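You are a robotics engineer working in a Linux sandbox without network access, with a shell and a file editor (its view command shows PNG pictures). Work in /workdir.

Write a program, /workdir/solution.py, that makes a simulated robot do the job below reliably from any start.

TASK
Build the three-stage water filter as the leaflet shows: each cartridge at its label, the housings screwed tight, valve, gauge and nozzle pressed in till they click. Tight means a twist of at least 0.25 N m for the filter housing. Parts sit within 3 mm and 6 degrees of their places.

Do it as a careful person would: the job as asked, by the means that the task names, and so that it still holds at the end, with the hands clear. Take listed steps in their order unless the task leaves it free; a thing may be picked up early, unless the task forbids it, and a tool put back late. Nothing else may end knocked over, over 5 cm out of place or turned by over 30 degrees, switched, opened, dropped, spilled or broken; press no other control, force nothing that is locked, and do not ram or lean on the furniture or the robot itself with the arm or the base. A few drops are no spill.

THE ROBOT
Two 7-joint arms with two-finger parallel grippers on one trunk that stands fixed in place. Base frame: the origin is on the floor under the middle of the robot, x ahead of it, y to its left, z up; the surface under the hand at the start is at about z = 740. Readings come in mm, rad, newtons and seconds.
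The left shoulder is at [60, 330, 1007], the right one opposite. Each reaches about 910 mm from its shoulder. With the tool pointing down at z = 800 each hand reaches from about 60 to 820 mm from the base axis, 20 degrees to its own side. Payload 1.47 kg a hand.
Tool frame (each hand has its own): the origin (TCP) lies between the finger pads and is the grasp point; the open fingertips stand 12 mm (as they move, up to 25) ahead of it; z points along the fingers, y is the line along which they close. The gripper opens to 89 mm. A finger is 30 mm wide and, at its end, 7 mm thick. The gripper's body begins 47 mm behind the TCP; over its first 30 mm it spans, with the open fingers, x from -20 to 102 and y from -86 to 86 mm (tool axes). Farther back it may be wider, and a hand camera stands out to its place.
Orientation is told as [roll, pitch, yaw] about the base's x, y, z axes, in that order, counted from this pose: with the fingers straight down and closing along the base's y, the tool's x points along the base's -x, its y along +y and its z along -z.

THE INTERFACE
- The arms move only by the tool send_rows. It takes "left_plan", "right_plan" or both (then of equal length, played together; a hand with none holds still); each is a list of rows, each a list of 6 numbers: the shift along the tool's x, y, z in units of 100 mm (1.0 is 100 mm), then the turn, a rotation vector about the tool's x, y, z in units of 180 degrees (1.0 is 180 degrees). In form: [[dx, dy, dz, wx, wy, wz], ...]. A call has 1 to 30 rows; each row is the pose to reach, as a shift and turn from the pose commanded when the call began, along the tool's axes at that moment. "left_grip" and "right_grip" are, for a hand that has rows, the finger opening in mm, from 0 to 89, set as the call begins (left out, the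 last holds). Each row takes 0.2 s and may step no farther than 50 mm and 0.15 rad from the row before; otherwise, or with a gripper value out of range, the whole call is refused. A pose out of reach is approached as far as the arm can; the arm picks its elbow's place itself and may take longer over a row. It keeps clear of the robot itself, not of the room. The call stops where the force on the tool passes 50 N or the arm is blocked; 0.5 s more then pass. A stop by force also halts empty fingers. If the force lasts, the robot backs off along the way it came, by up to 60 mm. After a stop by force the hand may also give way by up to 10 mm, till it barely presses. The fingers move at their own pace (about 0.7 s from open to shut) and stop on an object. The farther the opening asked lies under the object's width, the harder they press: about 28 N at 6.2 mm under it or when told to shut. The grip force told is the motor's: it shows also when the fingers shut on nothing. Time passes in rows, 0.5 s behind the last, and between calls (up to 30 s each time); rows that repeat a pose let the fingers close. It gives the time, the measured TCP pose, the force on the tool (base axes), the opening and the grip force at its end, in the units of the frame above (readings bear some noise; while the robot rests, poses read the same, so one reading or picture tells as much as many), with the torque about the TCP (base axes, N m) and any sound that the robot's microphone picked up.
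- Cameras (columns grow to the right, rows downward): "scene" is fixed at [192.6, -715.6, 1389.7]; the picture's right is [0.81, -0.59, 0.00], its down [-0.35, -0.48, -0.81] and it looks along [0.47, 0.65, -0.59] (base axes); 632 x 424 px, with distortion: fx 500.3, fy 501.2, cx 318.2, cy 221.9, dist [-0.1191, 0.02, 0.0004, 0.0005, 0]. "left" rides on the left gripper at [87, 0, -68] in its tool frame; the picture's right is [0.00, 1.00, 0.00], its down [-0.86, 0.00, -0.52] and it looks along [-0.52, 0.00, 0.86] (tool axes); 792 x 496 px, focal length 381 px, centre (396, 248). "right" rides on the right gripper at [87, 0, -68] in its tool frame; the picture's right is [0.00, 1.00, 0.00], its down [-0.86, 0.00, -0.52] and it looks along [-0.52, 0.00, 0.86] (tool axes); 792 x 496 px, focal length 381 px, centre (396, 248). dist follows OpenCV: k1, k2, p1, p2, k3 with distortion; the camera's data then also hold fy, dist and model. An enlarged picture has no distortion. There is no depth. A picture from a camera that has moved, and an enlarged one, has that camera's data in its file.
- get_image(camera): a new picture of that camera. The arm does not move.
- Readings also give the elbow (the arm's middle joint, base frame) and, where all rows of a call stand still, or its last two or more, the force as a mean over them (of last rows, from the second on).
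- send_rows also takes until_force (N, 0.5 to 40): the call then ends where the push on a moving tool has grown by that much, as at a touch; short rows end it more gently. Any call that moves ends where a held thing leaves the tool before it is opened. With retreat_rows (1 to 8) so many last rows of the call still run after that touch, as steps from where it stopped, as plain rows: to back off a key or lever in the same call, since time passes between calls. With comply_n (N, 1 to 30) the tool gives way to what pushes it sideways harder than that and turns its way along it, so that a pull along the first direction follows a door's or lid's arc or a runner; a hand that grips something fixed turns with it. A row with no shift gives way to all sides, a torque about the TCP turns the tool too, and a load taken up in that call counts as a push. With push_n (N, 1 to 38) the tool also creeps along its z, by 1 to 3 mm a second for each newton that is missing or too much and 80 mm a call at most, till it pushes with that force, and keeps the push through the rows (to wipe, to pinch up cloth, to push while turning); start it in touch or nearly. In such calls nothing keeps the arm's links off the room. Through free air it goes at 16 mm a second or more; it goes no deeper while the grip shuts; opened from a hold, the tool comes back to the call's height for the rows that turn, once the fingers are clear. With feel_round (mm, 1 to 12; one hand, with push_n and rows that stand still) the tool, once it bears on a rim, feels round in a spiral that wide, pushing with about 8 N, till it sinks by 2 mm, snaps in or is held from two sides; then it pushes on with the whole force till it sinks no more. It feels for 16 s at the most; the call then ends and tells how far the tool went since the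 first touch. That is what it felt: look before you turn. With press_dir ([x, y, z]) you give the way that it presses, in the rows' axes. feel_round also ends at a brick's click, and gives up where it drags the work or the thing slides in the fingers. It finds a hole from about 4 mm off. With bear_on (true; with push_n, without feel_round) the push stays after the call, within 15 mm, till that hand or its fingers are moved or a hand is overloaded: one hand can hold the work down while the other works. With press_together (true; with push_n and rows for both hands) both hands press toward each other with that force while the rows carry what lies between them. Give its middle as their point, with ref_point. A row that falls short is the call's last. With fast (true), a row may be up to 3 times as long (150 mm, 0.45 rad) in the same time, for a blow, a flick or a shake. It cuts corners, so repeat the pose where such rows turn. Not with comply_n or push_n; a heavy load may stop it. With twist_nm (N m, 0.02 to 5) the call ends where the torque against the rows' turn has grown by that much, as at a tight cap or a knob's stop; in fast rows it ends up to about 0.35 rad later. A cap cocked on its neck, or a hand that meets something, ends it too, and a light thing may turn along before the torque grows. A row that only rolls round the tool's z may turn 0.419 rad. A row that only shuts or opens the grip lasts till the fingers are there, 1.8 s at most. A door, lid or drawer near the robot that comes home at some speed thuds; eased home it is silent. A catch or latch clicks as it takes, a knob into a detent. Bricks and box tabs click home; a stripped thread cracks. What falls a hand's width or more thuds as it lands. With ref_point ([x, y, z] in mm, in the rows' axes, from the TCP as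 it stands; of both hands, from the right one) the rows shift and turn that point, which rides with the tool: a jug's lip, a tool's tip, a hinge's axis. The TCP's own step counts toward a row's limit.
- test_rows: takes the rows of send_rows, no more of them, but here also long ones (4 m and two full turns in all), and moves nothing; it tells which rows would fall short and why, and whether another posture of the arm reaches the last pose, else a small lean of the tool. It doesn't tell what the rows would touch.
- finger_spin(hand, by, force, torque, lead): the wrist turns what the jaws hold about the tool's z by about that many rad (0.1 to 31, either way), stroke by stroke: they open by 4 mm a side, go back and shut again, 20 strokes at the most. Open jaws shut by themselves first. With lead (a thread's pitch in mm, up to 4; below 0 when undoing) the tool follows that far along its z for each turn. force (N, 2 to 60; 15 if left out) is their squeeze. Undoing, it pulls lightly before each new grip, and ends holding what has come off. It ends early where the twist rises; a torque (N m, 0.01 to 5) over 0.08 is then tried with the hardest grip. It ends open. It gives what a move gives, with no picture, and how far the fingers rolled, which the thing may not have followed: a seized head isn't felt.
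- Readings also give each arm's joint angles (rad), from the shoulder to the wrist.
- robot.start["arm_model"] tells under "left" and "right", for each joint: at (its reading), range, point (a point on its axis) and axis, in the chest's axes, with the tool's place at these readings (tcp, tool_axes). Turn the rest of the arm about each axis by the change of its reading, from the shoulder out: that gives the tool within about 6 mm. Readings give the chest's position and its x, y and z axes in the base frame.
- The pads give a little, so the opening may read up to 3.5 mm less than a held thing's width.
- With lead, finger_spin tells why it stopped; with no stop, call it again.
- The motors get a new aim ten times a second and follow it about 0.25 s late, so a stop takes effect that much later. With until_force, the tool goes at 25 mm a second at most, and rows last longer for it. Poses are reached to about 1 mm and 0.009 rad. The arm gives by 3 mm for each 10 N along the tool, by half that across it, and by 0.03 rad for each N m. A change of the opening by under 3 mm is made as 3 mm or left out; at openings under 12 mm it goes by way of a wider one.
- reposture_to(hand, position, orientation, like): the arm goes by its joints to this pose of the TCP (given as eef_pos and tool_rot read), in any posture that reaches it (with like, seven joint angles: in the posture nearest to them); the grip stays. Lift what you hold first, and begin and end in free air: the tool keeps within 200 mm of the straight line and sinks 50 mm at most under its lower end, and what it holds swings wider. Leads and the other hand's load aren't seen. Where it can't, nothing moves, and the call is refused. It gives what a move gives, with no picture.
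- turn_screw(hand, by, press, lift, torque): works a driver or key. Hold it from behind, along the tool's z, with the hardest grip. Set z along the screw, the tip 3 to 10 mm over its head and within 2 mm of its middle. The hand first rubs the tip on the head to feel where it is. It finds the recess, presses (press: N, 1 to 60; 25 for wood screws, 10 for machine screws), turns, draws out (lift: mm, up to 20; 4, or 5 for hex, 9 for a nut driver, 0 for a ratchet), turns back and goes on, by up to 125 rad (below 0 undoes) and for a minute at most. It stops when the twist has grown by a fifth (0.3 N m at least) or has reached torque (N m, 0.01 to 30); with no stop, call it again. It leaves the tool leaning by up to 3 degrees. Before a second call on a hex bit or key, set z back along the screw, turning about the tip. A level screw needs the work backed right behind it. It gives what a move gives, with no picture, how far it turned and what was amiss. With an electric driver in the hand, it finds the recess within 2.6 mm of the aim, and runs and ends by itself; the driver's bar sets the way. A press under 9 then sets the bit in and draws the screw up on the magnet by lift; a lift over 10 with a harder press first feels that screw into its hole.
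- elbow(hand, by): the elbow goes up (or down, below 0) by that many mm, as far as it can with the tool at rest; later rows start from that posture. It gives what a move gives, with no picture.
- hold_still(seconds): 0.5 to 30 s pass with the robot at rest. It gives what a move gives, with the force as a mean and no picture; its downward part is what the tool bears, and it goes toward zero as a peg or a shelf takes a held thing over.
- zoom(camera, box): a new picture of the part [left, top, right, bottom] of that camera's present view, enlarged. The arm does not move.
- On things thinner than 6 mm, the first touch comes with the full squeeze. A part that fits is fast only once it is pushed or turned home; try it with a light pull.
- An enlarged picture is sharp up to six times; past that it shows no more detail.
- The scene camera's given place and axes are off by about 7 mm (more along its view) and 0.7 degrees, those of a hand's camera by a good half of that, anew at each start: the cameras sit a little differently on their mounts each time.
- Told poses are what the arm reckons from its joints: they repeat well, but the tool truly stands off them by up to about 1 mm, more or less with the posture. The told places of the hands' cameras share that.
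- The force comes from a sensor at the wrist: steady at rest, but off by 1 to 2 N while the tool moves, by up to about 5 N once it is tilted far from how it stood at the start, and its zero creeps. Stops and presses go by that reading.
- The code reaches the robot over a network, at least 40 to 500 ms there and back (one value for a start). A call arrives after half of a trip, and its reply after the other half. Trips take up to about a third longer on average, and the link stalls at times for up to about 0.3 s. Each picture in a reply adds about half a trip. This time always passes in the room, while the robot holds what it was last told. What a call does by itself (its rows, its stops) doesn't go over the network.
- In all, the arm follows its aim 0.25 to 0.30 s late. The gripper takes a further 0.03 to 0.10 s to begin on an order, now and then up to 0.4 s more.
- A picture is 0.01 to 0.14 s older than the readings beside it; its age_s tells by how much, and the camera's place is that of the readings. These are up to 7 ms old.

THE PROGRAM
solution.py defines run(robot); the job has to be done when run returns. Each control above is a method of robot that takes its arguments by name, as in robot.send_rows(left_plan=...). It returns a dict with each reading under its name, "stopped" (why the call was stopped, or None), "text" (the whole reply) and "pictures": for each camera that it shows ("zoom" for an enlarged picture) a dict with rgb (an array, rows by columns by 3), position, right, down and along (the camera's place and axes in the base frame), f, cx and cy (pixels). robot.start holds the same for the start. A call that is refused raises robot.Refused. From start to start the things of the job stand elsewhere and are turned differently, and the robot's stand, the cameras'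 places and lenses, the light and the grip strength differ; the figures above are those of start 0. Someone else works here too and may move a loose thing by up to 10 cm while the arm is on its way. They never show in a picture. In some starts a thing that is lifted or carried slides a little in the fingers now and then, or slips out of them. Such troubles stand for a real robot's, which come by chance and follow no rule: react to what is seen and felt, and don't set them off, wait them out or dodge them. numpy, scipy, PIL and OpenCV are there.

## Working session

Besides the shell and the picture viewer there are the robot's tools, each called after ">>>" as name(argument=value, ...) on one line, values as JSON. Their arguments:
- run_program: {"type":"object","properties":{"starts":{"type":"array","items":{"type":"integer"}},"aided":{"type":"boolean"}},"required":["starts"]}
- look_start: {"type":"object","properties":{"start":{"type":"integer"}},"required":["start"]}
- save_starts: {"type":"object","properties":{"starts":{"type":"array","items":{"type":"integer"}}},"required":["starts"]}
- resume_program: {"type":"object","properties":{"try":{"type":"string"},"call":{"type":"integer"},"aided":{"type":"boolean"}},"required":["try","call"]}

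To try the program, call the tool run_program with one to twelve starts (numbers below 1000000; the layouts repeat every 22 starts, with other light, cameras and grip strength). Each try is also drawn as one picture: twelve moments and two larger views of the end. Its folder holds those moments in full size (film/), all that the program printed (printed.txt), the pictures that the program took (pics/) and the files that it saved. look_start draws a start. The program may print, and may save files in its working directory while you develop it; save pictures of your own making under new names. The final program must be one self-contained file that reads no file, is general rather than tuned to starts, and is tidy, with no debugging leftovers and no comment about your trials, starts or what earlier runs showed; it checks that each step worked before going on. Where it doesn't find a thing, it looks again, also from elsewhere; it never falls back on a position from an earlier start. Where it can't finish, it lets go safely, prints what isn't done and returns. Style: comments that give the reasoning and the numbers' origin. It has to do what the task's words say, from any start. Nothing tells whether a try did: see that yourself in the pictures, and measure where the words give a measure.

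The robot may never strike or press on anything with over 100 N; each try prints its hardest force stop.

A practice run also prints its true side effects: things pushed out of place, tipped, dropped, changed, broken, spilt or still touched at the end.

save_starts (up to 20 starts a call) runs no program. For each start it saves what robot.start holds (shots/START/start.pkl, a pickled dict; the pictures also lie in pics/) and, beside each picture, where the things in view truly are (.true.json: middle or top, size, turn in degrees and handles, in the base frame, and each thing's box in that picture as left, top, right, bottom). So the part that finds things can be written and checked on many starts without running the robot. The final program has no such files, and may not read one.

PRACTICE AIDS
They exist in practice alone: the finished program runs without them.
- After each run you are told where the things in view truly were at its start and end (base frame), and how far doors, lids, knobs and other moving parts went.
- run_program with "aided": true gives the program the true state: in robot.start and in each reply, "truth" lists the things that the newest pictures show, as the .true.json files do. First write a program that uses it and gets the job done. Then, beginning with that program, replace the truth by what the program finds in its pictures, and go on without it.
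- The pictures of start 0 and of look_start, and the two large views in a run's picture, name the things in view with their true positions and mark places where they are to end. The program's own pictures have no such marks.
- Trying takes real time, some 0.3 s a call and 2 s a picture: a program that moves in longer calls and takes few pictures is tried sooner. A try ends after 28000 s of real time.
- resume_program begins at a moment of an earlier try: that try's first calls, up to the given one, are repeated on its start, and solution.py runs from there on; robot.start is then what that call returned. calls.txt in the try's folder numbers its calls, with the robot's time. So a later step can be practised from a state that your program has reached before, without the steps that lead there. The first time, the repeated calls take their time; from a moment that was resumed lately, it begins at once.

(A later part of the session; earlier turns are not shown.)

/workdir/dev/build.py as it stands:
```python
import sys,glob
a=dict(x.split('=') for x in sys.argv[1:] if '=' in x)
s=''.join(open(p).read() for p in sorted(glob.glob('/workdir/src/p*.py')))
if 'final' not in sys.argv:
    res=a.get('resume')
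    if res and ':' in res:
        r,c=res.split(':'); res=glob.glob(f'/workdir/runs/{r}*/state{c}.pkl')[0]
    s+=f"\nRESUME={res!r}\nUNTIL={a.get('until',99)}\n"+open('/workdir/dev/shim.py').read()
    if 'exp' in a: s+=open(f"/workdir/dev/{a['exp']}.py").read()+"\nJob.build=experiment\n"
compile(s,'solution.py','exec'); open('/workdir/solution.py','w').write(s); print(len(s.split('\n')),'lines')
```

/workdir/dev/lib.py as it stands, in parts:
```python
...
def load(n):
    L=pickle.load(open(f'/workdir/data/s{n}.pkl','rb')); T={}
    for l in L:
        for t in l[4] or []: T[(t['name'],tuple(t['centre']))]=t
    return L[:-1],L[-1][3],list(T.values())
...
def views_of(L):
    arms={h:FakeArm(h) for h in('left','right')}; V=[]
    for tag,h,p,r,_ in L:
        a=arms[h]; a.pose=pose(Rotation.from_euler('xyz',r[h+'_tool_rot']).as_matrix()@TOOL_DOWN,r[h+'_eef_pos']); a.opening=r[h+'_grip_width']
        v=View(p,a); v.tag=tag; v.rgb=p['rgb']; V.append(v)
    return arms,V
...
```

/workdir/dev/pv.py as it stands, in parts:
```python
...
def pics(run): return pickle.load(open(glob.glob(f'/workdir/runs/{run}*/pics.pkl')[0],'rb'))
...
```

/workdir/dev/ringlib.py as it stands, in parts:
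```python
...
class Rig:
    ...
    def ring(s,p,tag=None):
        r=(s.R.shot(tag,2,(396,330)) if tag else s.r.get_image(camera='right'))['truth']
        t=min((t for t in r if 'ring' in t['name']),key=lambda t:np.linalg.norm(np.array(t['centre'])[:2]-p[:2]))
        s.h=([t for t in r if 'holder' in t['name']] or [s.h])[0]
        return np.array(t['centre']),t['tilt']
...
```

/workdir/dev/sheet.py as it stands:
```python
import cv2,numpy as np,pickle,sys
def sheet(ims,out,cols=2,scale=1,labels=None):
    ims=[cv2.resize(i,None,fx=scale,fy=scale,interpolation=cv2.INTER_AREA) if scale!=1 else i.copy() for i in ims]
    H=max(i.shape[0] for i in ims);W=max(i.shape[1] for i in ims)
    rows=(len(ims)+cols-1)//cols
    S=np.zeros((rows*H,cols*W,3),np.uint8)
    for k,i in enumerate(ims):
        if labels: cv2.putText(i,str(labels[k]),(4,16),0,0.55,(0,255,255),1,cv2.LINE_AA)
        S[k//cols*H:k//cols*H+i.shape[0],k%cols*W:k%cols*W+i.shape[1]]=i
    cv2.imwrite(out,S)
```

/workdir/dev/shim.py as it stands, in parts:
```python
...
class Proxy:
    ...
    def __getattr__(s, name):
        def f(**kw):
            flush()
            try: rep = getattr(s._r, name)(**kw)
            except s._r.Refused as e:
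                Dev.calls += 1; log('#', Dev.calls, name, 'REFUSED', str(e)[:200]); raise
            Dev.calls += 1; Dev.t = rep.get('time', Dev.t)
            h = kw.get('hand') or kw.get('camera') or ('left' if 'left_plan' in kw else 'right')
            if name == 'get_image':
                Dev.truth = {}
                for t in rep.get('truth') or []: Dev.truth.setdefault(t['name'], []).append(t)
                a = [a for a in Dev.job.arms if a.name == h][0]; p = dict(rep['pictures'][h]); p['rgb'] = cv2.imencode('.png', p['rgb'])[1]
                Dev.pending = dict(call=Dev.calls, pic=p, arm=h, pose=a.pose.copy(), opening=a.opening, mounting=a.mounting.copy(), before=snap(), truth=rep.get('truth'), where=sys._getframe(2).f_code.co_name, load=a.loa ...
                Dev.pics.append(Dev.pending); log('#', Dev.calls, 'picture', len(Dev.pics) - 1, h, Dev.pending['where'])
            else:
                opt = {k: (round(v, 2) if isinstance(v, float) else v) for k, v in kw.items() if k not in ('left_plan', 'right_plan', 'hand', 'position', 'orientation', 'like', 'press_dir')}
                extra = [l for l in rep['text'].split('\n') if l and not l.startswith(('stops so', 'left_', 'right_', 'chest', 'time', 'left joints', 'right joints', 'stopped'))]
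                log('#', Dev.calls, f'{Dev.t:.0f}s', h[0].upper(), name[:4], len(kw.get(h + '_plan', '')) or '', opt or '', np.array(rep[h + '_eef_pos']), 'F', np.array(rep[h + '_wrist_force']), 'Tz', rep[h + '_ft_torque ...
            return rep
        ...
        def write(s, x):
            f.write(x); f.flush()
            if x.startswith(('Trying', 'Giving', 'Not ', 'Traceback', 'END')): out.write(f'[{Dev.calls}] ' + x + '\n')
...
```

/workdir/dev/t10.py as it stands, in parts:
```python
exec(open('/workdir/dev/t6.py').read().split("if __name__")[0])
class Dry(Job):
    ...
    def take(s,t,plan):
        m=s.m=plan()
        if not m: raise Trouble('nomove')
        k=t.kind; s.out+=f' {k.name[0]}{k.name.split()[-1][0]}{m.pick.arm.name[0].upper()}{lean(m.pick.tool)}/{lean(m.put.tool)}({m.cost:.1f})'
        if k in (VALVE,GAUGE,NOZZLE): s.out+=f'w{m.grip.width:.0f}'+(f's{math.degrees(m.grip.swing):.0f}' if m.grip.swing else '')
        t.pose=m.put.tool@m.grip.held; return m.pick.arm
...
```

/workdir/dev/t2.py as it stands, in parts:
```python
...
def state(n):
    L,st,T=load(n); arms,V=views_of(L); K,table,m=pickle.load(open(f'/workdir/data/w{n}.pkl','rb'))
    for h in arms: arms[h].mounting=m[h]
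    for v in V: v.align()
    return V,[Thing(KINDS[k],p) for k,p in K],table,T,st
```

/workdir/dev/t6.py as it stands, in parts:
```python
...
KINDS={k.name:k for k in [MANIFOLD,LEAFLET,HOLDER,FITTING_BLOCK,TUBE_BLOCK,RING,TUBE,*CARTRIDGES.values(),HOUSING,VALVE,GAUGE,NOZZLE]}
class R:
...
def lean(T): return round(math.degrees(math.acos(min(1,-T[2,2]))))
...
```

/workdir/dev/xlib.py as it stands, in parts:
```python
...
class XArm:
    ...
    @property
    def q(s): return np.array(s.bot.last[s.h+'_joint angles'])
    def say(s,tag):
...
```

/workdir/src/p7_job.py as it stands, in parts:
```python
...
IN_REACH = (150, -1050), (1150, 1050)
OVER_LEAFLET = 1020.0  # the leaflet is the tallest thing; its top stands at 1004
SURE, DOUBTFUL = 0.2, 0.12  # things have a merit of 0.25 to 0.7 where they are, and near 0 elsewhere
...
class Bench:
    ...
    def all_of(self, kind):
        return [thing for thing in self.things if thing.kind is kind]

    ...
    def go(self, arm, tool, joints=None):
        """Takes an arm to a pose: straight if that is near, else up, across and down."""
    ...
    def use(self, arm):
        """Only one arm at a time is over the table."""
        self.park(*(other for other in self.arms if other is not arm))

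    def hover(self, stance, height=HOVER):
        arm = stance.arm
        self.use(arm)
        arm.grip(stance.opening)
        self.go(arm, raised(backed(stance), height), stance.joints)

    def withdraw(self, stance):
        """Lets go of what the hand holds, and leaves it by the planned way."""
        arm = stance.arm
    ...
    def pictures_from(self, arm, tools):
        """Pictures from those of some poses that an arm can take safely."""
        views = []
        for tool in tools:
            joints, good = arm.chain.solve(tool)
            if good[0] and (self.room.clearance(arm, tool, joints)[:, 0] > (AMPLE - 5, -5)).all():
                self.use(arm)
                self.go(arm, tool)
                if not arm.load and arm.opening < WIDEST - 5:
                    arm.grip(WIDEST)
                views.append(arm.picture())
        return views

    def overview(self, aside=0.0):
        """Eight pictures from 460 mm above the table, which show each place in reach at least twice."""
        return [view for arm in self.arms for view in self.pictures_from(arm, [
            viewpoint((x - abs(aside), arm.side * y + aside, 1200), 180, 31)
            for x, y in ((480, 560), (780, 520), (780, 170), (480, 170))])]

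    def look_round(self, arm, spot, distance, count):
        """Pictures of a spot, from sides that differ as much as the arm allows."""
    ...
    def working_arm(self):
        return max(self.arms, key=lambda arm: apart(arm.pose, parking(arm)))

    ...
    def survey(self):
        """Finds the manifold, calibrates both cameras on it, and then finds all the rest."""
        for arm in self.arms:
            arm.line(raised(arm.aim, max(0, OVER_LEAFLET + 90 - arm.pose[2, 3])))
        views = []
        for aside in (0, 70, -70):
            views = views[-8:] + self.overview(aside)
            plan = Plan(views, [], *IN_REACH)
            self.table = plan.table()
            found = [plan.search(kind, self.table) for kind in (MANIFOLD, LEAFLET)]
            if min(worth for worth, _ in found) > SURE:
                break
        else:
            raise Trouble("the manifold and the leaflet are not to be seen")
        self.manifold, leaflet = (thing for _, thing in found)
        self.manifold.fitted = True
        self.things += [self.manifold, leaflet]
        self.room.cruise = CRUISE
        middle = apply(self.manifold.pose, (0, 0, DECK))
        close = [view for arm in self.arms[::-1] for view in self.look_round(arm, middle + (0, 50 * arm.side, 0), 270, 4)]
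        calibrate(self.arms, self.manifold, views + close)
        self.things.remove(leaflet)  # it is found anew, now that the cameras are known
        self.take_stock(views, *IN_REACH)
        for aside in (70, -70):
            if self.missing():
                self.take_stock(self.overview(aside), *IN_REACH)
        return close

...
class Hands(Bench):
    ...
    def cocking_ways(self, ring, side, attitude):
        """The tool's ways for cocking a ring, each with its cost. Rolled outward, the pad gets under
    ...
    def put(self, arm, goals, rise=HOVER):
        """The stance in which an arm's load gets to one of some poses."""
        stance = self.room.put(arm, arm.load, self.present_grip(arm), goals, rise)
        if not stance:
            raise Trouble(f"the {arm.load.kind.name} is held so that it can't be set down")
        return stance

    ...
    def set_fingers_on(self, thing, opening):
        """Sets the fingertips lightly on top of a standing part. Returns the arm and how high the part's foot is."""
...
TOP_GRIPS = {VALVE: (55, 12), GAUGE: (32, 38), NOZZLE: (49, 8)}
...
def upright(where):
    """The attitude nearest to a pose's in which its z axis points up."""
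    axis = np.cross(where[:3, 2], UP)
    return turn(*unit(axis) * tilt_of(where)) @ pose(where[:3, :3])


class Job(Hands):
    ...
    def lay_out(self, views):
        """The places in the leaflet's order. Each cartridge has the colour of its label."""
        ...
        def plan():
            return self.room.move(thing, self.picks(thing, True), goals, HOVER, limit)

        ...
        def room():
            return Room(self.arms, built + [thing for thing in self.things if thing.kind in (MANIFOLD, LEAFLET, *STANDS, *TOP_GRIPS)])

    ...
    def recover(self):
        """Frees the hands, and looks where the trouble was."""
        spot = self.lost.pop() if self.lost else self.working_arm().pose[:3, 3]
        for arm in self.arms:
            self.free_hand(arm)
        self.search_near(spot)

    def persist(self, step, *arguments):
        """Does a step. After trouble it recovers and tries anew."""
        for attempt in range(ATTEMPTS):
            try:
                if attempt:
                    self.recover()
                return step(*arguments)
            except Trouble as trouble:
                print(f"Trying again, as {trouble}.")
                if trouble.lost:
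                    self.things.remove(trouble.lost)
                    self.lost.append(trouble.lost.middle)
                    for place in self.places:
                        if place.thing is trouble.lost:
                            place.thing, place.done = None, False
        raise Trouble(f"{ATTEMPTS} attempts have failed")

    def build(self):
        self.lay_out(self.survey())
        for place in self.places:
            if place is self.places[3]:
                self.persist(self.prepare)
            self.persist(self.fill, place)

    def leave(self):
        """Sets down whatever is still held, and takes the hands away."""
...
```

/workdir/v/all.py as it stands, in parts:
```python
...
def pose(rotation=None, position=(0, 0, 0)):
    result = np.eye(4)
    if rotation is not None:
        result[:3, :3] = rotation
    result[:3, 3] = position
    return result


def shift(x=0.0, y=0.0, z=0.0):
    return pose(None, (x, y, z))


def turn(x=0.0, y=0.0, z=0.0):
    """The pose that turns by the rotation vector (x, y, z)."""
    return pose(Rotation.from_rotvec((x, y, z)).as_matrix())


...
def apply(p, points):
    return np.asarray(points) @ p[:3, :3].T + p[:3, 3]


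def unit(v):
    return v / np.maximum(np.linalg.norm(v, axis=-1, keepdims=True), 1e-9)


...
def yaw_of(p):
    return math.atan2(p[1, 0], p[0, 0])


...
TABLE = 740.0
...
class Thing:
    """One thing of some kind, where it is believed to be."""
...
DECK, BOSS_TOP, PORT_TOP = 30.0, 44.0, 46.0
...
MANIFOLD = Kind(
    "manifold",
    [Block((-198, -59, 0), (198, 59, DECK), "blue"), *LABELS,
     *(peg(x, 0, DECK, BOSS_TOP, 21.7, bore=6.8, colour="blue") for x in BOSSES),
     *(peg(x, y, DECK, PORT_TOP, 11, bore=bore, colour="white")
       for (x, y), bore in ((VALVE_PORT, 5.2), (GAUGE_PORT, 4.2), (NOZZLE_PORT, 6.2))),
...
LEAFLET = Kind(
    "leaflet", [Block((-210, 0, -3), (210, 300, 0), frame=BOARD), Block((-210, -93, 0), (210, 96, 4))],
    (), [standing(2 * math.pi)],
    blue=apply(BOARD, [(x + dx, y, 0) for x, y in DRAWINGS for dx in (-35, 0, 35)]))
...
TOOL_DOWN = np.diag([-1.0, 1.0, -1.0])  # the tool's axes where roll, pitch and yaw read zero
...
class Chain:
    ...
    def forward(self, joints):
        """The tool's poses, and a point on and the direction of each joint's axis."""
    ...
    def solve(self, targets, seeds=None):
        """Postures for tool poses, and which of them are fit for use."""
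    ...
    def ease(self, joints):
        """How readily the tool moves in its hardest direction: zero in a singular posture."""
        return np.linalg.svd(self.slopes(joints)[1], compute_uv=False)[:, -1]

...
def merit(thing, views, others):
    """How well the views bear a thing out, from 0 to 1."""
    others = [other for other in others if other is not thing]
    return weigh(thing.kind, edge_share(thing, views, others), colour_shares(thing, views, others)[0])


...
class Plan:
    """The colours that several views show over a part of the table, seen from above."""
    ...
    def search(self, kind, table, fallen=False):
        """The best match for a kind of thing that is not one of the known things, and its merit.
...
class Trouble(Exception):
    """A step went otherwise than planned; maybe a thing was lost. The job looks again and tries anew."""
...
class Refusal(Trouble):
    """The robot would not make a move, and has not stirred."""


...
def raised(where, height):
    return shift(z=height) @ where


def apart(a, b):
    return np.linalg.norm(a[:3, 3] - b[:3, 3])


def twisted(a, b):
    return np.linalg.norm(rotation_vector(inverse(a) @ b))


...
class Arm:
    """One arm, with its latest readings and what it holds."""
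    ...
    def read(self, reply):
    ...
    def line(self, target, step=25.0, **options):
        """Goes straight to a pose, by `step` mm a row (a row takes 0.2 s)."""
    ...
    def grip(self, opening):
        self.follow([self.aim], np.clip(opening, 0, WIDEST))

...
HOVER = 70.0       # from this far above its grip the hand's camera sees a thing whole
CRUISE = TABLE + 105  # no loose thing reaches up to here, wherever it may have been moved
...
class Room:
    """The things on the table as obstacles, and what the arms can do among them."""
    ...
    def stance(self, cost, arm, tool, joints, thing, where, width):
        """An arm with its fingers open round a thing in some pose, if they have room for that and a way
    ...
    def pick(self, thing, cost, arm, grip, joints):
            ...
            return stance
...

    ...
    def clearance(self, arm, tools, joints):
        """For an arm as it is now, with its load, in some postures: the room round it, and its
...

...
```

View /workdir/runs/045_start8/film.png

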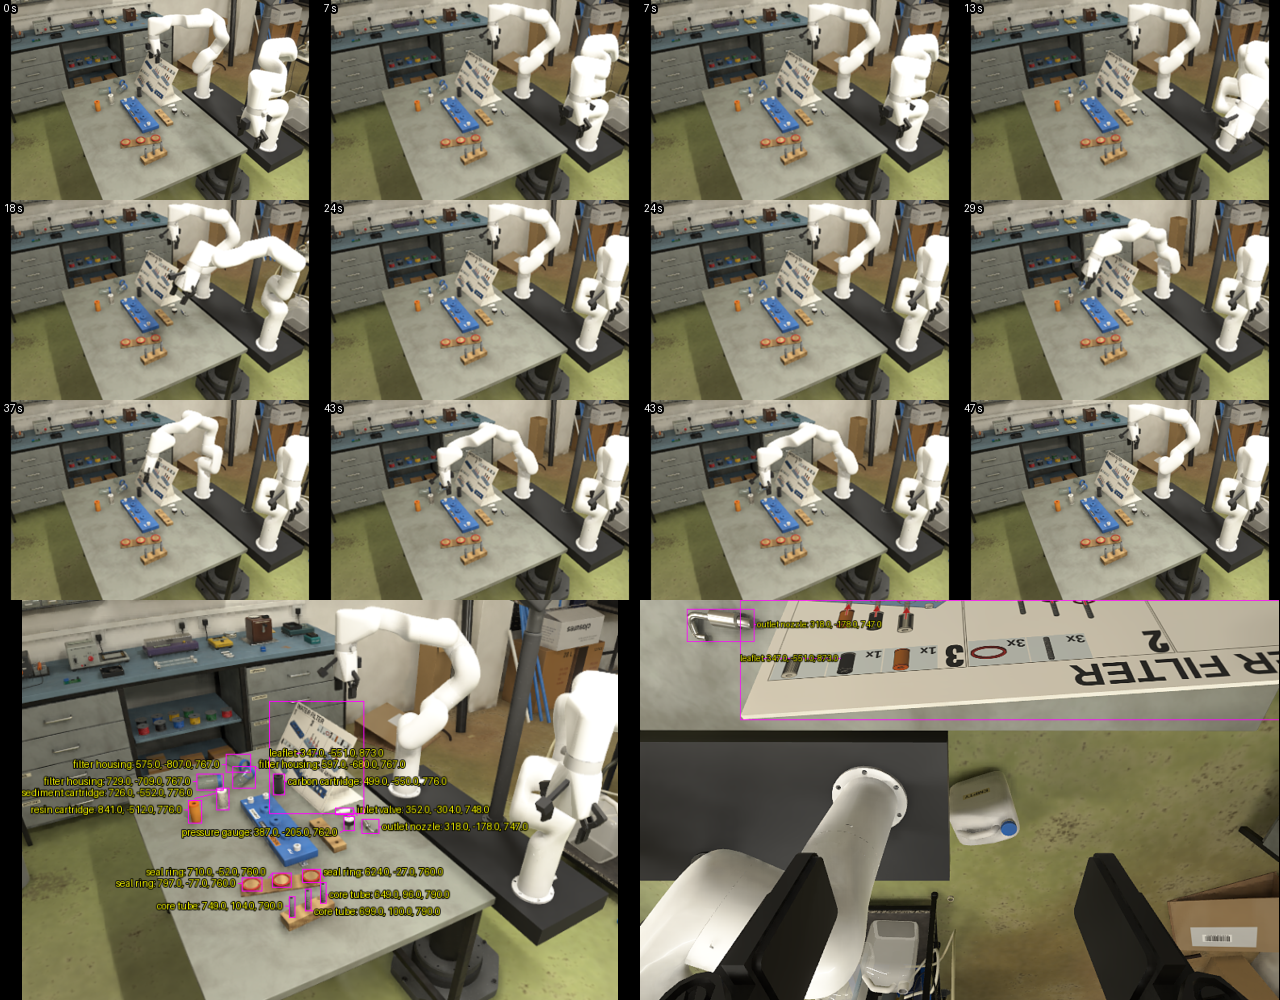

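```bash
cd /workdir && cat dev/t6.py dev/lib.py | head -80; cat dev/t1.py
```

```text
exec(open('/workdir/dev/lib.py').read())
KINDS={k.name:k for k in [MANIFOLD,LEAFLET,HOLDER,FITTING_BLOCK,TUBE_BLOCK,RING,TUBE,*CARTRIDGES.values(),HOUSING,VALVE,GAUGE,NOZZLE]}
class R:
    def __init__(s,n): s.start=pickle.load(open(f'/workdir/shots/{n}/start.pkl','rb'))
def setup(n):
    K,table,m=pickle.load(open(f'/workdir/data/w{n}.pkl','rb')); r=R(n)
    arms=[Arm(r,'left'),Arm(r,'right')]; things=[Thing(KINDS[k],p) for k,p in K]
    return arms,things,table
def lean(T): return round(math.degrees(math.acos(min(1,-T[2,2]))))
if __name__=='__main__':
  for n in map(int,sys.argv[1:]):
    arms,things,table=setup(n); room=Room(arms,things,TABLE); M=things[0].pose; s=f'{n}:'; t0=time.time()
    for t,x in zip([t for t in things if t.kind is RING],BOSSES): t.pose=M@shift(x,0,30); t.fitted=True
    early={k:any(room.pick(t,*p) for p in room.picks(t)) for k in(VALVE,GAUGE,NOZZLE) for t in things if t.kind is k}
    steps=[(TUBE,shift(x,0,30),30) for x in BOSSES]+[(k,shift(x,0,44),90) for k,x in zip(CARTRIDGES.values(),BOSSES)]+[(HOUSING,shift(x,0,41),92) for x in BOSSES]+[(k,shift(*p,41.5),30) for k,p in((VALVE,VALVE_PORT),(GAUGE,GAUGE_PORT),(NOZZLE,NOZZLE_PORT))]
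    for k,seat,rise in steps:
        seat=M@seat; best=None
        for t in things:
            if t.kind is k and not t.fitted:
                m=room.move(t,lambda arm,g: room.best_stance(arm,[seat@r@inverse(g.held) for r in ROUND],g.width,rise,[t])); last=t
                if m and(not best or m.cost<best.cost): best=m
        s+=f' {k.name[0]}{k.name.split()[-1][0]}'
        if best: s+=f'{best.pick.arm.name[0].upper()}{lean(best.pick.tool)}/{lean(best.put.tool)}({best.cost:.1f})'; last=best.thing
        else: s+='-NONE'+('' if any(room.pick(last,*p) for p in room.picks(last)) else '-nopick'+('' if early.get(k,1) else '-never'))
        last.pose=seat@shift(z={HOUSING:-7,VALVE:-9.5,GAUGE:-9.5}.get(k,0)); last.fitted=True
    print(s,f'{time.time()-t0:.0f}s',flush=True)
import sys,pickle,time,glob,os
sys.path.insert(0,'/workdir/dev')
from sheet import sheet
PARTS=sorted(glob.glob('/workdir/src/p*.py'))
exec(compile(''.join(open(p).read() for p in PARTS),'/workdir/v/all.py','exec')); open('/workdir/v/all.py','w').write(''.join(open(p).read() for p in PARTS))
np.set_printoptions(precision=2,suppress=True,linewidth=170)
def load(n):
    L=pickle.load(open(f'/workdir/data/s{n}.pkl','rb')); T={}
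    for l in L:
        for t in l[4] or []: T[(t['name'],tuple(t['centre']))]=t
    return L[:-1],L[-1][3],list(T.values())
class FakeArm:
    def __init__(s,h): s.name=h; s.mounting=np.eye(4)
def views_of(L):
    arms={h:FakeArm(h) for h in('left','right')}; V=[]
    for tag,h,p,r,_ in L:
        a=arms[h]; a.pose=pose(Rotation.from_euler('xyz',r[h+'_tool_rot']).as_matrix()@TOOL_DOWN,r[h+'_eef_pos']); a.opening=r[h+'_grip_width']
        v=View(p,a); v.tag=tag; v.rgb=p['rgb']; V.append(v)
    return arms,V
def draw(v,things,crop=None,zoom=1):
    im=np.ascontiguousarray(v.rgb[...,::-1]).copy()
    if zoom!=1: im=cv2.resize(im,None,fx=zoom,fy=zoom,interpolation=cv2.INTER_CUBIC)
    for t in things:
        e=Edges(t,v,[o for o in things if o is not t]); d,w=e.nearest(3)
        for u,dd,ww in zip(e.pixels,d,w):
            u=(u+.5)*zoom-.5; cv2.circle(im,(int(u[0]*16),int(u[1]*16)),14,(0,255,0) if ww>.4 and abs(dd)<1.5 else (255,0,255),-1,cv2.LINE_AA,4)
    if crop is not None:
        c=(v.project(np.array([crop[0]]))[0][0]*zoom).astype(int); h=crop[1]
        im=cv2.copyMakeBorder(im,2*h,2*h,2*h,2*h,0); c=np.clip(c,-h,np.array(v.size)*zoom+h-1).astype(int)+2*h; im=im[c[1]-h:c[1]+h,c[0]-h:c[0]+h].copy()
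    return im
exec(open('/workdir/dev/lib.py').read())
ORDER=[LEAFLET,HOLDER,FITTING_BLOCK,TUBE_BLOCK,RING,RING,RING,*CARTRIDGES.values(),HOUSING,HOUSING,HOUSING,VALVE,GAUGE,NOZZLE,TUBE,TUBE,TUBE]
def world(n,verbose=True):
    t0=time.time(); L,st,T=load(n); arms,V=views_of(L); S=[v for v in V if v.tag=='survey']
    LOW,HIGH=(150,-1050),(1150,1050)
    P=Plan(S,[],LOW,HIGH); table=P.table(); m,M=P.search(MANIFOLD,table); s=f'{n}: M {m:.2f}'
    calibrate(list(arms.values()),M,V); s+=f' -> {M.pose[:2,3].round(1)} {math.degrees(yaw_of(M.pose)):.1f} {edge_share(M,V,[]):.2f}'
    known=[M]
    for k in ORDER:
        m,t=Plan(S,known,LOW,HIGH).search(k,table)
        if t is None: s+=f' {k.name[:6]}:NONE'; continue
        known.append(t); c=[np.linalg.norm(np.array(x['centre'])-t.middle) for x in T if x['name']==k.name]
        e=min(c) if c else -1
        s+=f' {k.name[0]}{k.name.split()[-1][0]}{100*m:.0f}'+(f'({e:.0f}!)' if e>3 else '')
    if os.environ.get('FALSE'): s+='\n     false:'+''.join(f' {k.name[0]}{k.name.split()[-1][0]}{100*Plan(S,known,LOW,HIGH).search(k,table)[0]:.0f}' for k in dict.fromkeys(ORDER))
    print(s,f'{time.time()-t0:.0f}s',flush=True)
    pickle.dump(([(t.kind.name,t.pose) for t in known],table,{h:a.mounting for h,a in arms.items()}),open(f'/workdir/data/w{n}.pkl','wb'))
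    return V,known
if __name__=='__main__':
    for n in map(int,sys.argv[1:]): V,known=world(n)
    sheet([draw(v,known) for v in (V[2],V[6],V[8],V[-1])],'/workdir/v/a.png',cols=2,scale=1)
```

```bash
cd /workdir && cat > dev/t25.py <<'EOF'
# kinematic dry run of the whole job, with routes
exec(open('/workdir/dev/t6.py').read().split("if __name__")[0])
import traceback
class Fake:
    class Refused(Exception): pass
    def __init__(s,n): s.start=R(n).start; s.calls=0; s.repos=0; s.notes=[]
    def bind(s,arms): s.arms={a.name:a for a in arms}; s.state={a.name:[a.joints.copy(),a.chain.forward(a.joints)[0][0],89.] for a in arms}
    def reply(s,text='',stopped=None):
        s.calls+=1; r=dict(text=text,stopped=stopped)
        for h,(q,T,w) in s.state.items():
            r.update({h+'_tool_rot':Rotation.from_matrix(T[:3,:3]@TOOL_DOWN).as_euler('xyz'),h+'_eef_pos':T[:3,3],h+'_joint angles':q,h+'_wrist_force':[0,0,0],h+'_grip_width':w})
        return r
    def send_rows(s,**k):
        h='left' if 'left_plan' in k else 'right'; st=s.state[h]; a=s.arms[h]; T0=a.aim; text=''
        if h+'_grip' in k: st[2]=max(k[h+'_grip'],10)
        prev=T0
        for row in k[h+'_plan']:
            T=T0@shift(*np.array(row[:3])*100)@turn(*np.array(row[3:])*math.pi)
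            if apart(prev,T)>50 or twisted(prev,T)>0.15: raise s.Refused('step')
            prev=T
            if row is k[h+'_plan'][-1] or apart(T,st[1])>20 or twisted(T,st[1])>.1:
                q,g=a.chain.solve(T,st[0]); st[0]=q[0]; st[1]=T
                if not g[0]:
                    F=a.chain.forward(q)[0][0]; s.notes.append(f'ik {h} {T[:3,3].round()} ease {a.chain.ease(q)[0]:.2f} err {apart(F,T):.0f} {[f.name for f in traceback.extract_stack()][-8:-3]}')
        return s.reply(text)
    def reposture_to(s,hand,position,like,orientation):
        st=s.state[hand]; st[0]=np.array(like); st[1]=s.arms[hand].chain.forward(st[0])[0][0]; s.repos+=1; return s.reply()
    def finger_spin(s,**k): return s.reply(stopped='torque')
Arm.picture=lambda s:None
Arm.touch=lambda s,t,f,step=0:bool(s.line(t))
Arm.press=lambda s,m,d:setattr(s,'clicks',s.clicks+1)
_fit=fit; fit=lambda *a,**k:None
class Dry(Job):
    def __init__(s,n):
        s.fake=Fake(n); super().__init__(s.fake); s.fake.bind(s.arms); s.n=n; s.out=f'{n}:'
    def survey(s):
        K,s.table,m=pickle.load(open(f'/workdir/data/w{s.n}.pkl','rb')); T=[Thing(KINDS[k],p) for k,p in K]
        for arm in s.arms: arm.line(raised(arm.aim,max(0,OVER_LEAFLET+90-arm.pose[2,3])))
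        s.overview(); s.things+=T[:2]; s.manifold=T[0]; T[0].fitted=True; s.room.cruise=CRUISE
        middle=apply(s.manifold.pose,(0,0,DECK))
        s.out+=f" views {[len(s.look_round(arm,middle+(0,50*arm.side,0),270,4)) for arm in s.arms[::-1]]}"
        s.things+=T[2:]; return []
    def gone(s,*a): return False
    def measure_load(s,*a): pass
    def mouth(s,p,v): return apply(p.frame,(0,0,p.entry)),p.frame[:3,3]
    def see_in_place(s,t,p,v,h): t.pose=raised(p.frame,h)
    def feel_in_place(s,t,p):
        arm,_=s.set_fingers_on(t,0); arm.line(raised(arm.aim,HOVER)); t.pose=raised(p.frame,p.home)
    def close_on(s,arm,t,held,a,b): arm.grip(max(b-6,6)); arm.load,arm.held=t,held
    def lower(s,arm,h,way): arm.line(raised(way[-1],4))
    def inspect(s,p):
        n=len(s.look_round(s.working_arm(),apply(p.frame,(0,0,75)),230,3)); s.out+=f' i{n}'
        t=p.thing; t.pose=shift(*p.frame[:2,3],TABLE+(p.home if getattr(p,'seen',0) else p.rest))@upright(t.pose); p.seen=1
    def cock(s,ring,stance):
        side=unit(stance.tool[:3,1]*(1,1,0)); side*=np.sign(side@(stance.tool[:3,3]-ring.middle)); before=ring.pose
        s.out+=f' cock{min(s.cocking_ways(ring,side,pose(stance.tool[:3,:3])))[0]:.1f}'
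        super().cock(ring,stance)
    def take(s,t,plan):
        m=plan(); k=t.kind
        if m: s.out+=f' {k.name[0]}{k.name.split()[-1][0]}{m.pick.arm.name[0].upper()}{lean(m.pick.tool)}/{lean(m.put.tool)}({m.cost:.1f})'+(f'w{m.grip.width:.0f}'+(f's{math.degrees(m.grip.swing):.0f}' if m.grip.swing else '') if k in TOP_GRIPS else '')
        return super().take(t,plan)
    def set_down(s,*a): s.out+='>'; return super().set_down(*a)
    def slide(s,t,*a): s.out+=' SLIDE'; return super().slide(t,*a)
    def persist(s,step,*a):
        try: step(*a)
        except Trouble as e:
            s.out+=f' !!{e} {[f.name for f in traceback.extract_tb(e.__traceback__)][1:]}'
            for arm in s.arms: arm.load=None
            if a:
                p=a[0]; t=p.thing or [t for t in s.all_of(p.kind) if not t.fitted][0]; t.pose=raised(p.frame,p.home); t.fitted=True
if __name__=='__main__':
  for n in map(int,sys.argv[1:]):
    t0=time.time(); j=Dry(n)
    try: j.build(); j.leave()
    except Trouble as e: j.out+=f' !!!{e}'
    print(j.out,f'calls {j.fake.calls} repos {j.fake.repos} {time.time()-t0:.0f}s',*['\n     '+x for x in j.fake.notes[:6]],flush=True)
EOF
(OMP_NUM_THREADS=1 timeout 560 python3 dev/t25.py 8 > v/o1.txt 2>&1 &  OMP_NUM_THREADS=1 timeout 560 python3 dev/t25.py 0 > v/o2.txt 2>&1; wait); cat v/o1.txt v/o2.txt
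```

```text
8: views [4, 4] srR0/0(0.8) cock0.0 srR8/8(2.0) cock0.0 srR24/24(4.4) cock0.0> srR0/0(0.2) ivL30/30(0.6)w23> ctR15/15(0.1) ctR30/30(0.2) ctL30/30(0.2) scR15/15(0.1) ccR0/0(0.0) rcR30/30(0.2) fhR30/60(0.9) fhR0/0(1.1)> fhR50/40(0.4) fhR30/30(1.0)> fhL50/40(0.4) ivR30/60(0.6)w23 i3 i3 i3 pgR0/0(0.0)w38 i3 i3 i3 onL30/60(0.5)w19 i3 i3 calls 497 repos 163 133s 
     ik right [ 611. -669.  908.] ease 0.10 err 0 ['insert', 'aim', 'go', 'rise', 'line']
0: views [4, 4] srR0/0(0.8) cock0.0 srR0/0(0.8) cock0.0 srR0/0(0.8) cock0.0 ivL30/30(1.5)w65> ctR15/15(0.1) ctR15/15(0.1) ctR15/15(0.1) scL15/15(0.1) ccL30/30(0.2) rcL30/30(0.2) fhL0/0(0.0) fhL60/30(0.4) fhL30/60(0.5) ivL50/40(0.3)w26 i3 i3 pgR40/40(0.5)w38> pgL0/0(0.0)w38 i3 i3 i3 onR40/50(0.4)w19 i3 i3 calls 470 repos 167 75s 
     ik right [ 499. -316.  783.] ease 0.15 err 0 ['cock', 'cock', 'reach_in', '<lambda>', 'line']
```

```bash
cd /workdir && cat > dev/t26.py <<'EOF'
exec(open('/workdir/dev/t25.py').read().split("if __name__")[0])
P=pickle.load(open('runs/045_start8/pics.pkl','rb')); j=Dry(8)
for arm in j.arms: arm.line(raised(arm.aim,max(0,OVER_LEAFLET+90-arm.pose[2,3])))
j.overview(); j.things+=[Thing(KINDS[k],p) for k,p,f in P[-1]['before']]; j.manifold=j.things[0]; j.room.cruise=CRUISE
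print([(t.middle,math.degrees(yaw_of(t.pose))) for t in j.things])
_route=Room.route
def route(s,arm,goal):
    ends=np.array([arm.joints,goal]); print(arm.name,ends,arm.chain.forward(ends)[0][:,:3,3],s.clearance(arm,arm.chain.forward(ends)[0],ends))
    r=_route(s,arm,goal); print(' ->',len(r)); return r
Room.route=route
middle=apply(j.manifold.pose,(0,0,DECK))
for arm in j.arms[::-1]: j.look_round(arm,middle+(0,50*arm.side,0),270,4)
EOF
OMP_NUM_THREADS=1 python3 dev/t26.py 2>&1 | tail -40
```

```text
Traceback (most recent call last):
  File "/workdir/dev/t26.py", line 1, in <module>
    exec(open('/workdir/dev/t25.py').read().split("if __name__")[0])
    ~~~~^^^^^^^^^^^^^^^^^^^^^^^^^^^^^^^^^^^^^^^^^^^^^^^^^^^^^^^^^^^^
  File "<string>", line 2
    exec(open('/workdir/dev/t6.py').read().split("
                                                 ^
SyntaxError: unterminated string literal (detected at line 2)
```

```bash
cd /workdir && sed -i '1s/split("if __name__")\[0\]/split("\\nif __name__")[0]/' dev/t26.py && OMP_NUM_THREADS=1 python3 dev/t26.py 2>&1 | tail -40
```

```text
[(array([ 611.83, -317.7 ,  763.  ]), 89.92768158781155), (array([ 568.98, -373.38,  871.53]), 90.14344391463761)]
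right [[ 0.51 -0.59 -0.    2.39 -0.33  0.89  0.66]
 [-0.14  0.41  0.    1.6   0.    1.13  0.9 ]] [[ 440.7  -170.   1097.41]
 [ 638.37 -413.9   933.09]] [[20. 20.]
 [20. 20.]]
 -> 1
right [[-0.14  0.41  0.    1.6   0.    1.13  0.9 ]
 [-0.06  0.49 -0.    1.48  0.    1.17 -0.06]] [[ 638.37 -413.9   933.09]
 [ 665.01 -367.69  933.13]] [[20. 20.]
 [20. 20.]]
 -> 1
right [[-0.06  0.49 -0.    1.48  0.    1.17 -0.06]
 [ 0.2   0.04 -0.43  2.96 -0.26 -0.91  0.06]] [[ 665.01 -367.69  933.13]
 [ 497.13 -367.71  912.84]] [[20. 20.]
 [20. 20.]]
Traceback (most recent call last):
  File "/workdir/dev/t26.py", line 12, in <module>
    for arm in j.arms[::-1]: j.look_round(arm,middle+(0,50*arm.side,0),270,4)
                             ~~~~~~~~~~~~^^^^^^^^^^^^^^^^^^^^^^^^^^^^^^^^^^^^
  File "/workdir/v/all.py", line 1497, in look_round
    return self.pictures_from(arm, sorted(chosen, key=lambda tool: wrap(yaw_of(tool))))
           ~~~~~~~~~~~~~~~~~~^^^^^^^^^^^^^^^^^^^^^^^^^^^^^^^^^^^^^^^^^^^^^^^^^^^^^^^^^^
  File "/workdir/v/all.py", line 1476, in pictures_from
    self.go(arm, tool)
    ~~~~~~~^^^^^^^^^^^
  File "/workdir/v/all.py", line 1436, in go
    for stop in self.room.route(arm, self.room.clear_above(arm, tool, joints)[1]):
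                ~~~~~~~~~~~~~~~^^^^^^^^^^^^^^^^^^^^^^^^^^^^^^^^^^^^^^^^^^^^^^^^^^
  File "/workdir/dev/t26.py", line 9, in route
    r=_route(s,arm,goal); print(' ->',len(r)); return r
  File "/workdir/v/all.py", line 1383, in route
    raise Trouble(f"the {arm.name} arm has no free way to its goal")
Trouble: the right arm has no free way to its goal
```

```bash
cd /workdir && cat > dev/ed.py <<'EOF'
def sub(path, a, b):
    s=open(path).read(); assert s.count(a)==1, (path, a, s.count(a)); open(path,'w').write(s.replace(a,b))
def cut(path, a, b, new):
    s=open(path).read(); assert s.count(a)==1, (path,a,s.count(a)); i=s.index(a); j=s.index(b,i); open(path,'w').write(s[:i]+new+s[j:])
P1,P2,P3,P4,P5,P6,P7=['/workdir/src/'+n+'.py' for n in 'p1_geom p2_models p3_kin p4_vision p5_arm p6_plan p7_job'.split()]
EOF
python3 - <<'EOF'
exec(open('/workdir/dev/ed.py').read())
cut(P7,'''        views = []
        for aside in (0, 70, -70):''','''        middle = apply(self.manifold.pose, (0, 0, DECK))''','''        views, self.room.cruise = [], OVER_LEAFLET
        for aside in (0, 70, -70):
            self.things.clear()
            views = views[-8:] + self.overview(aside)
            self.table = Plan(views, [], *IN_REACH).table()
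            for kind in (MANIFOLD, LEAFLET):
                worth, thing = Plan(views, self.things, *IN_REACH).search(kind, self.table)
                self.things += [thing] if worth > SURE else []
            if len(self.things) == 2:
                break
        else:
            raise Trouble("the manifold and the leaflet are not to be seen")
        self.manifold, leaflet = self.things
        self.manifold.fitted, self.room.cruise = True, CRUISE
''')
sub(P7,'''                self.use(arm)
                self.go(arm, tool)
                if not arm.load''','''                self.use(arm)
                try:
                    self.go(arm, tool)
                except Refusal:
                    continue
                if not arm.load''')
sub(P6,'''raise Trouble(f"the {arm.name} arm has no free way''','''raise Refusal(f"the {arm.name} arm has no free way''')
sub(P5,'''"""The robot would not make a move, and has not stirred."""''','''"""A move was not begun, as there is no way for it."""''')
sub(P7,'''                if attempt:
                    self.recover()''','''                if attempt and self.places:
                    self.recover()''')
sub(P7,'''        self.lay_out(self.survey())
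''','''        self.lay_out(self.persist(self.survey))
''')
EOF
cat > dev/t27.py <<'EOF'
exec(open('/workdir/dev/lib.py').read())
for n in map(int,sys.argv[1:]):
    L,st,T=load(n); arms,V=views_of(L); S=[v for v in V if v.tag=='survey']; K=pickle.load(open(f'/workdir/data/w{n}.pkl','rb'))[0]
    table=Plan(S,[],*IN_REACH).table(); known=[]; s=f'{n}:'
    for k,(name,p) in zip((MANIFOLD,LEAFLET),K):
        m,t=Plan(S,known,*IN_REACH).search(k,table); known.append(t); s+=f' {m:.2f} {apart(t.pose,p):.0f} {math.degrees(twisted(t.pose,p)):.1f} |'
    print(s,flush=True)
EOF
sed -i "s/    def persist(s,step,\*a):\n        try: step(\*a)/X/; s/try: step(\*a)/try: return step(*a)/" dev/t25.py
(OMP_NUM_THREADS=1 python3 dev/t27.py 0 1 2 3 4 5 6 7 8 9 10 > v/o1.txt 2>&1 &  OMP_NUM_THREADS=1 python3 dev/t27.py 11 12 13 14 15 16 17 18 19 20 21 > v/o2.txt 2>&1; wait); cat v/o1.txt v/o2.txt
```

```text
0: 0.38 4 0.9 | 0.49 2 0.1 |
1: 0.42 3 0.1 | 0.52 3 0.1 |
2: 0.58 2 0.1 | 0.53 2 0.2 |
3: 0.58 4 0.1 | 0.46 4 0.0 |
4: 0.44 1 0.3 | 0.48 1 0.1 |
5: 0.35 5 0.2 | 0.51 5 0.1 |
6: 0.46 0 0.3 | 0.42 6 0.2 |
7: 0.30 15 0.0 | 0.44 2 0.1 |
8: 0.63 3 0.1 | 0.57 2 0.0 |
9: 0.49 2 0.0 | 0.43 9 0.1 |
10: 0.50 4 0.4 | 0.47 0 0.2 |
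11: 0.48 2 0.0 | 0.48 5 0.1 |
12: 0.40 4 0.0 | 0.45 5 0.1 |
13: 0.36 10 0.1 | 0.47 3 0.0 |
14: 0.43 2 0.1 | 0.44 4 0.4 |
15: 0.39 4 0.0 | 0.41 7 0.2 |
16: 0.26 9 0.5 | 0.41 3 0.0 |
17: 0.48 4 0.1 | 0.44 4 0.0 |
18: 0.41 2 0.3 | 0.64 3 0.1 |
19: 0.58 2 0.5 | 0.52 3 0.1 |
20: 0.39 5 0.3 | 0.55 4 0.2 |
21: 0.56 3 0.1 | 0.48 3 0.0 |
```

```bash
cd /workdir && python3 - <<'EOF'
exec(open('/workdir/dev/ed.py').read())
sub(P7,'''        for arm in self.arms:
            arm.line(raised(arm.aim, max(0, OVER_LEAFLET + 90''','''        for arm in self.arms:
            arm.mounting = np.eye(4)
            arm.line(raised(arm.aim, max(0, OVER_LEAFLET + 90''')
sub(P7,'''[thing] if worth > SURE else []''','''[thing] if worth > DOUBTFUL else []''')
sub(P7,'''        self.things.remove(leaflet)  #''','''        if merit(self.manifold, close, ()) < SURE:
            raise Trouble("the views of the manifold do not agree")
        self.things.remove(leaflet)  #''')
EOF
python3 dev/build.py; cp dev/t25.py /tmp/t25.py; OMP_NUM_THREADS=1 nohup python3 dev/t25.py $(seq 1 7) $(seq 9 21) > v/dry.txt 2>&1 &
```

```text
2341 lines
```

>>> run_program(starts=[8,2], aided=true)

```text
start 8: the program ran to its end; ended at 444 s after 241 calls; force stops 0; side effects: none; picture: runs/046_start8/film.png
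truly, at the start (base frame, mm): seal ring middle [797.0, -77.0, 760.0], turned 74.0 degrees; core tube middle [749.0, 104.0, 790.0], turned 95.0 degrees; sediment cartridge middle [726.0, -552.0, 776.0], turned 112.0 degrees; seal ring middle [710.0, -52.0, 760.0], turned 74.0 degrees; core tube middle [699.0, 100.0, 790.0], turned 95.0 degrees; carbon cartridge middle [499.0, -550.0, 776.0], turned 17.0 degrees; seal ring middle [624.0, -27.0, 760.0], turned 74.0 degrees; core tube middle [649.0, 96.0, 790.0], turned 95.0 degrees; resin cartridge middle [841.0, -512.0, 776.0], turned 43.0 degrees; filter housing middle [597.0, -680.0, 767.0], turned -14.0 degrees; filter housing middle [729.0, -709.0, 767.0], turned -65.0 degrees; filter housing middle [575.0, -807.0, 767.0], turned -117.0 degrees; inlet valve middle [352.0, -304.0, 748.0], turned -98.0 degrees; pressure gauge middle [387.0, -205.0, 762.0], turned 8.0 degrees; outlet nozzle middle [318.0, -178.0, 747.0], turned 172.0 degrees; leaflet middle [347.0, -551.0, 873.0], turned 94.0 degrees
truly, at the end (base frame, mm): seal ring middle [807.0, -90.0, 761.0], turned 80.0 degrees; core tube middle [749.0, 104.0, 790.0], turned 95.0 degrees; sediment cartridge middle [726.0, -552.0, 776.0], turned 112.0 degrees; seal ring middle [610.0, -319.0, 772.0], turned 169.0 degrees; core tube middle [699.0, 100.0, 790.0], turned 95.0 degrees; carbon cartridge middle [499.0, -550.0, 776.0], turned 17.0 degrees; seal ring middle [609.0, -408.0, 772.0], turned 120.0 degrees; core tube middle [649.0, 96.0, 790.0], turned 95.0 degrees; resin cartridge middle [841.0, -512.0, 776.0], turned 43.0 degrees; filter housing middle [597.0, -680.0, 767.0], turned -14.0 degrees; filter housing middle [729.0, -709.0, 767.0],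 turned -65.0 degrees; filter housing middle [575.0, -807.0, 767.0], turned -117.0 degrees; inlet valve middle [352.0, -304.0, 748.0], turned -98.0 degrees; pressure gauge middle [387.0, -205.0, 762.0], turned 8.0 degrees; outlet nozzle middle [318.0, -178.0, 747.0], turned 172.0 degrees; leaflet middle [347.0, -551.0, 873.0], turned 94.0 degrees
[141] Trying again, as there is no way to move the seal ring.
[165] Trying again, as there is no way to move the seal ring.
[178] Trying again, as no hand gets at the seal ring.
[189] Trying again, as no hand gets at the seal ring.
[201] Trying again, as no hand gets at the seal ring.
[213] Trying again, as no hand gets at the seal ring.
[227] Trying again, as no hand gets at the seal ring.
[239] Trying again, as no hand gets at the seal ring.
[239] Giving up, as 8 attempts have failed. Not fitted: seal ring, core tube, core tube, core tube, sediment cartridge, carbon cartridge, resin cartridge, filter housing, filter housing, filter housing, inlet valve, pressure gauge, outlet nozzle.
[241] END calls 241 t 444 cpu 79 pics 61

start 2: the program ran to its end; ended at 1710 s after 707 calls; force stops 0; side effects: none; picture: runs/046_start2/film.png
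truly, at the start (base frame, mm): seal ring middle [562.0, -432.0, 760.0], turned -90.0 degrees; core tube middle [576.0, -517.0, 790.0], turned -96.0 degrees; sediment cartridge middle [540.0, 161.0, 776.0], turned 23.0 degrees; seal ring middle [652.0, -432.0, 760.0], turned -90.0 degrees; core tube middle [625.0, -522.0, 790.0], turned -96.0 degrees; carbon cartridge middle [748.0, -48.0, 776.0], turned -9.0 degrees; seal ring middle [742.0, -432.0, 760.0], turned -90.0 degrees; core tube middle [675.0, -528.0, 790.0], turned -96.0 degrees; resin cartridge middle [514.0, 11.0, 776.0], turned -72.0 degrees; filter housing middle [427.0, 234.0, 767.0], turned -159.0 degrees; filter housing middle [575.0, 277.0, 787.0], turned -59.0 degrees; filter housing middle [693.0, 314.0, 767.0], turned 10.0 degrees; inlet valve middle [821.0, -168.0, 748.0], turned -1.0 degrees; pressure gauge middle [812.0, -221.0, 759.0], turned 106.0 degrees; outlet nozzle middle [842.0, -312.0, 747.0], turned 162.0 degrees
truly, at the end (base frame, mm): seal ring middle [640.0, -42.0, 772.0], turned -131.0 degrees; sediment cartridge middle [640.0, -43.0, 820.0], turned 158.0 degrees; seal ring middle [641.0, -130.0, 772.0], turned 179.0 degrees; core tube middle [640.0, -130.0, 814.0], turned -105.0 degrees; carbon cartridge middle [641.0, -130.0, 820.0], turned 36.0 degrees; seal ring middle [639.0, -217.0, 772.0], turned -123.0 degrees; core tube middle [640.0, -218.0, 814.0], turned 90.0 degrees; resin cartridge middle [640.0, -218.0, 820.0], turned -43.0 degrees; filter housing middle [640.0, -130.0, 821.0], turned 112.0 degrees; filter housing middle [640.0, -42.0, 821.0], turned -123.0 degrees; filter housing middle [640.0, -218.0, 821.0], turned -4.0 degrees; inlet valve middle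 [608.0, 39.0, 804.0], turned -101.0 degrees; pressure gauge middle [672.0, 38.0, 794.0], turned -91.0 degrees; outlet nozzle middle [640.0, -310.0, 813.0], turned -91.0 degrees
[707] END calls 707 t 1710 cpu 145 pics 103
```

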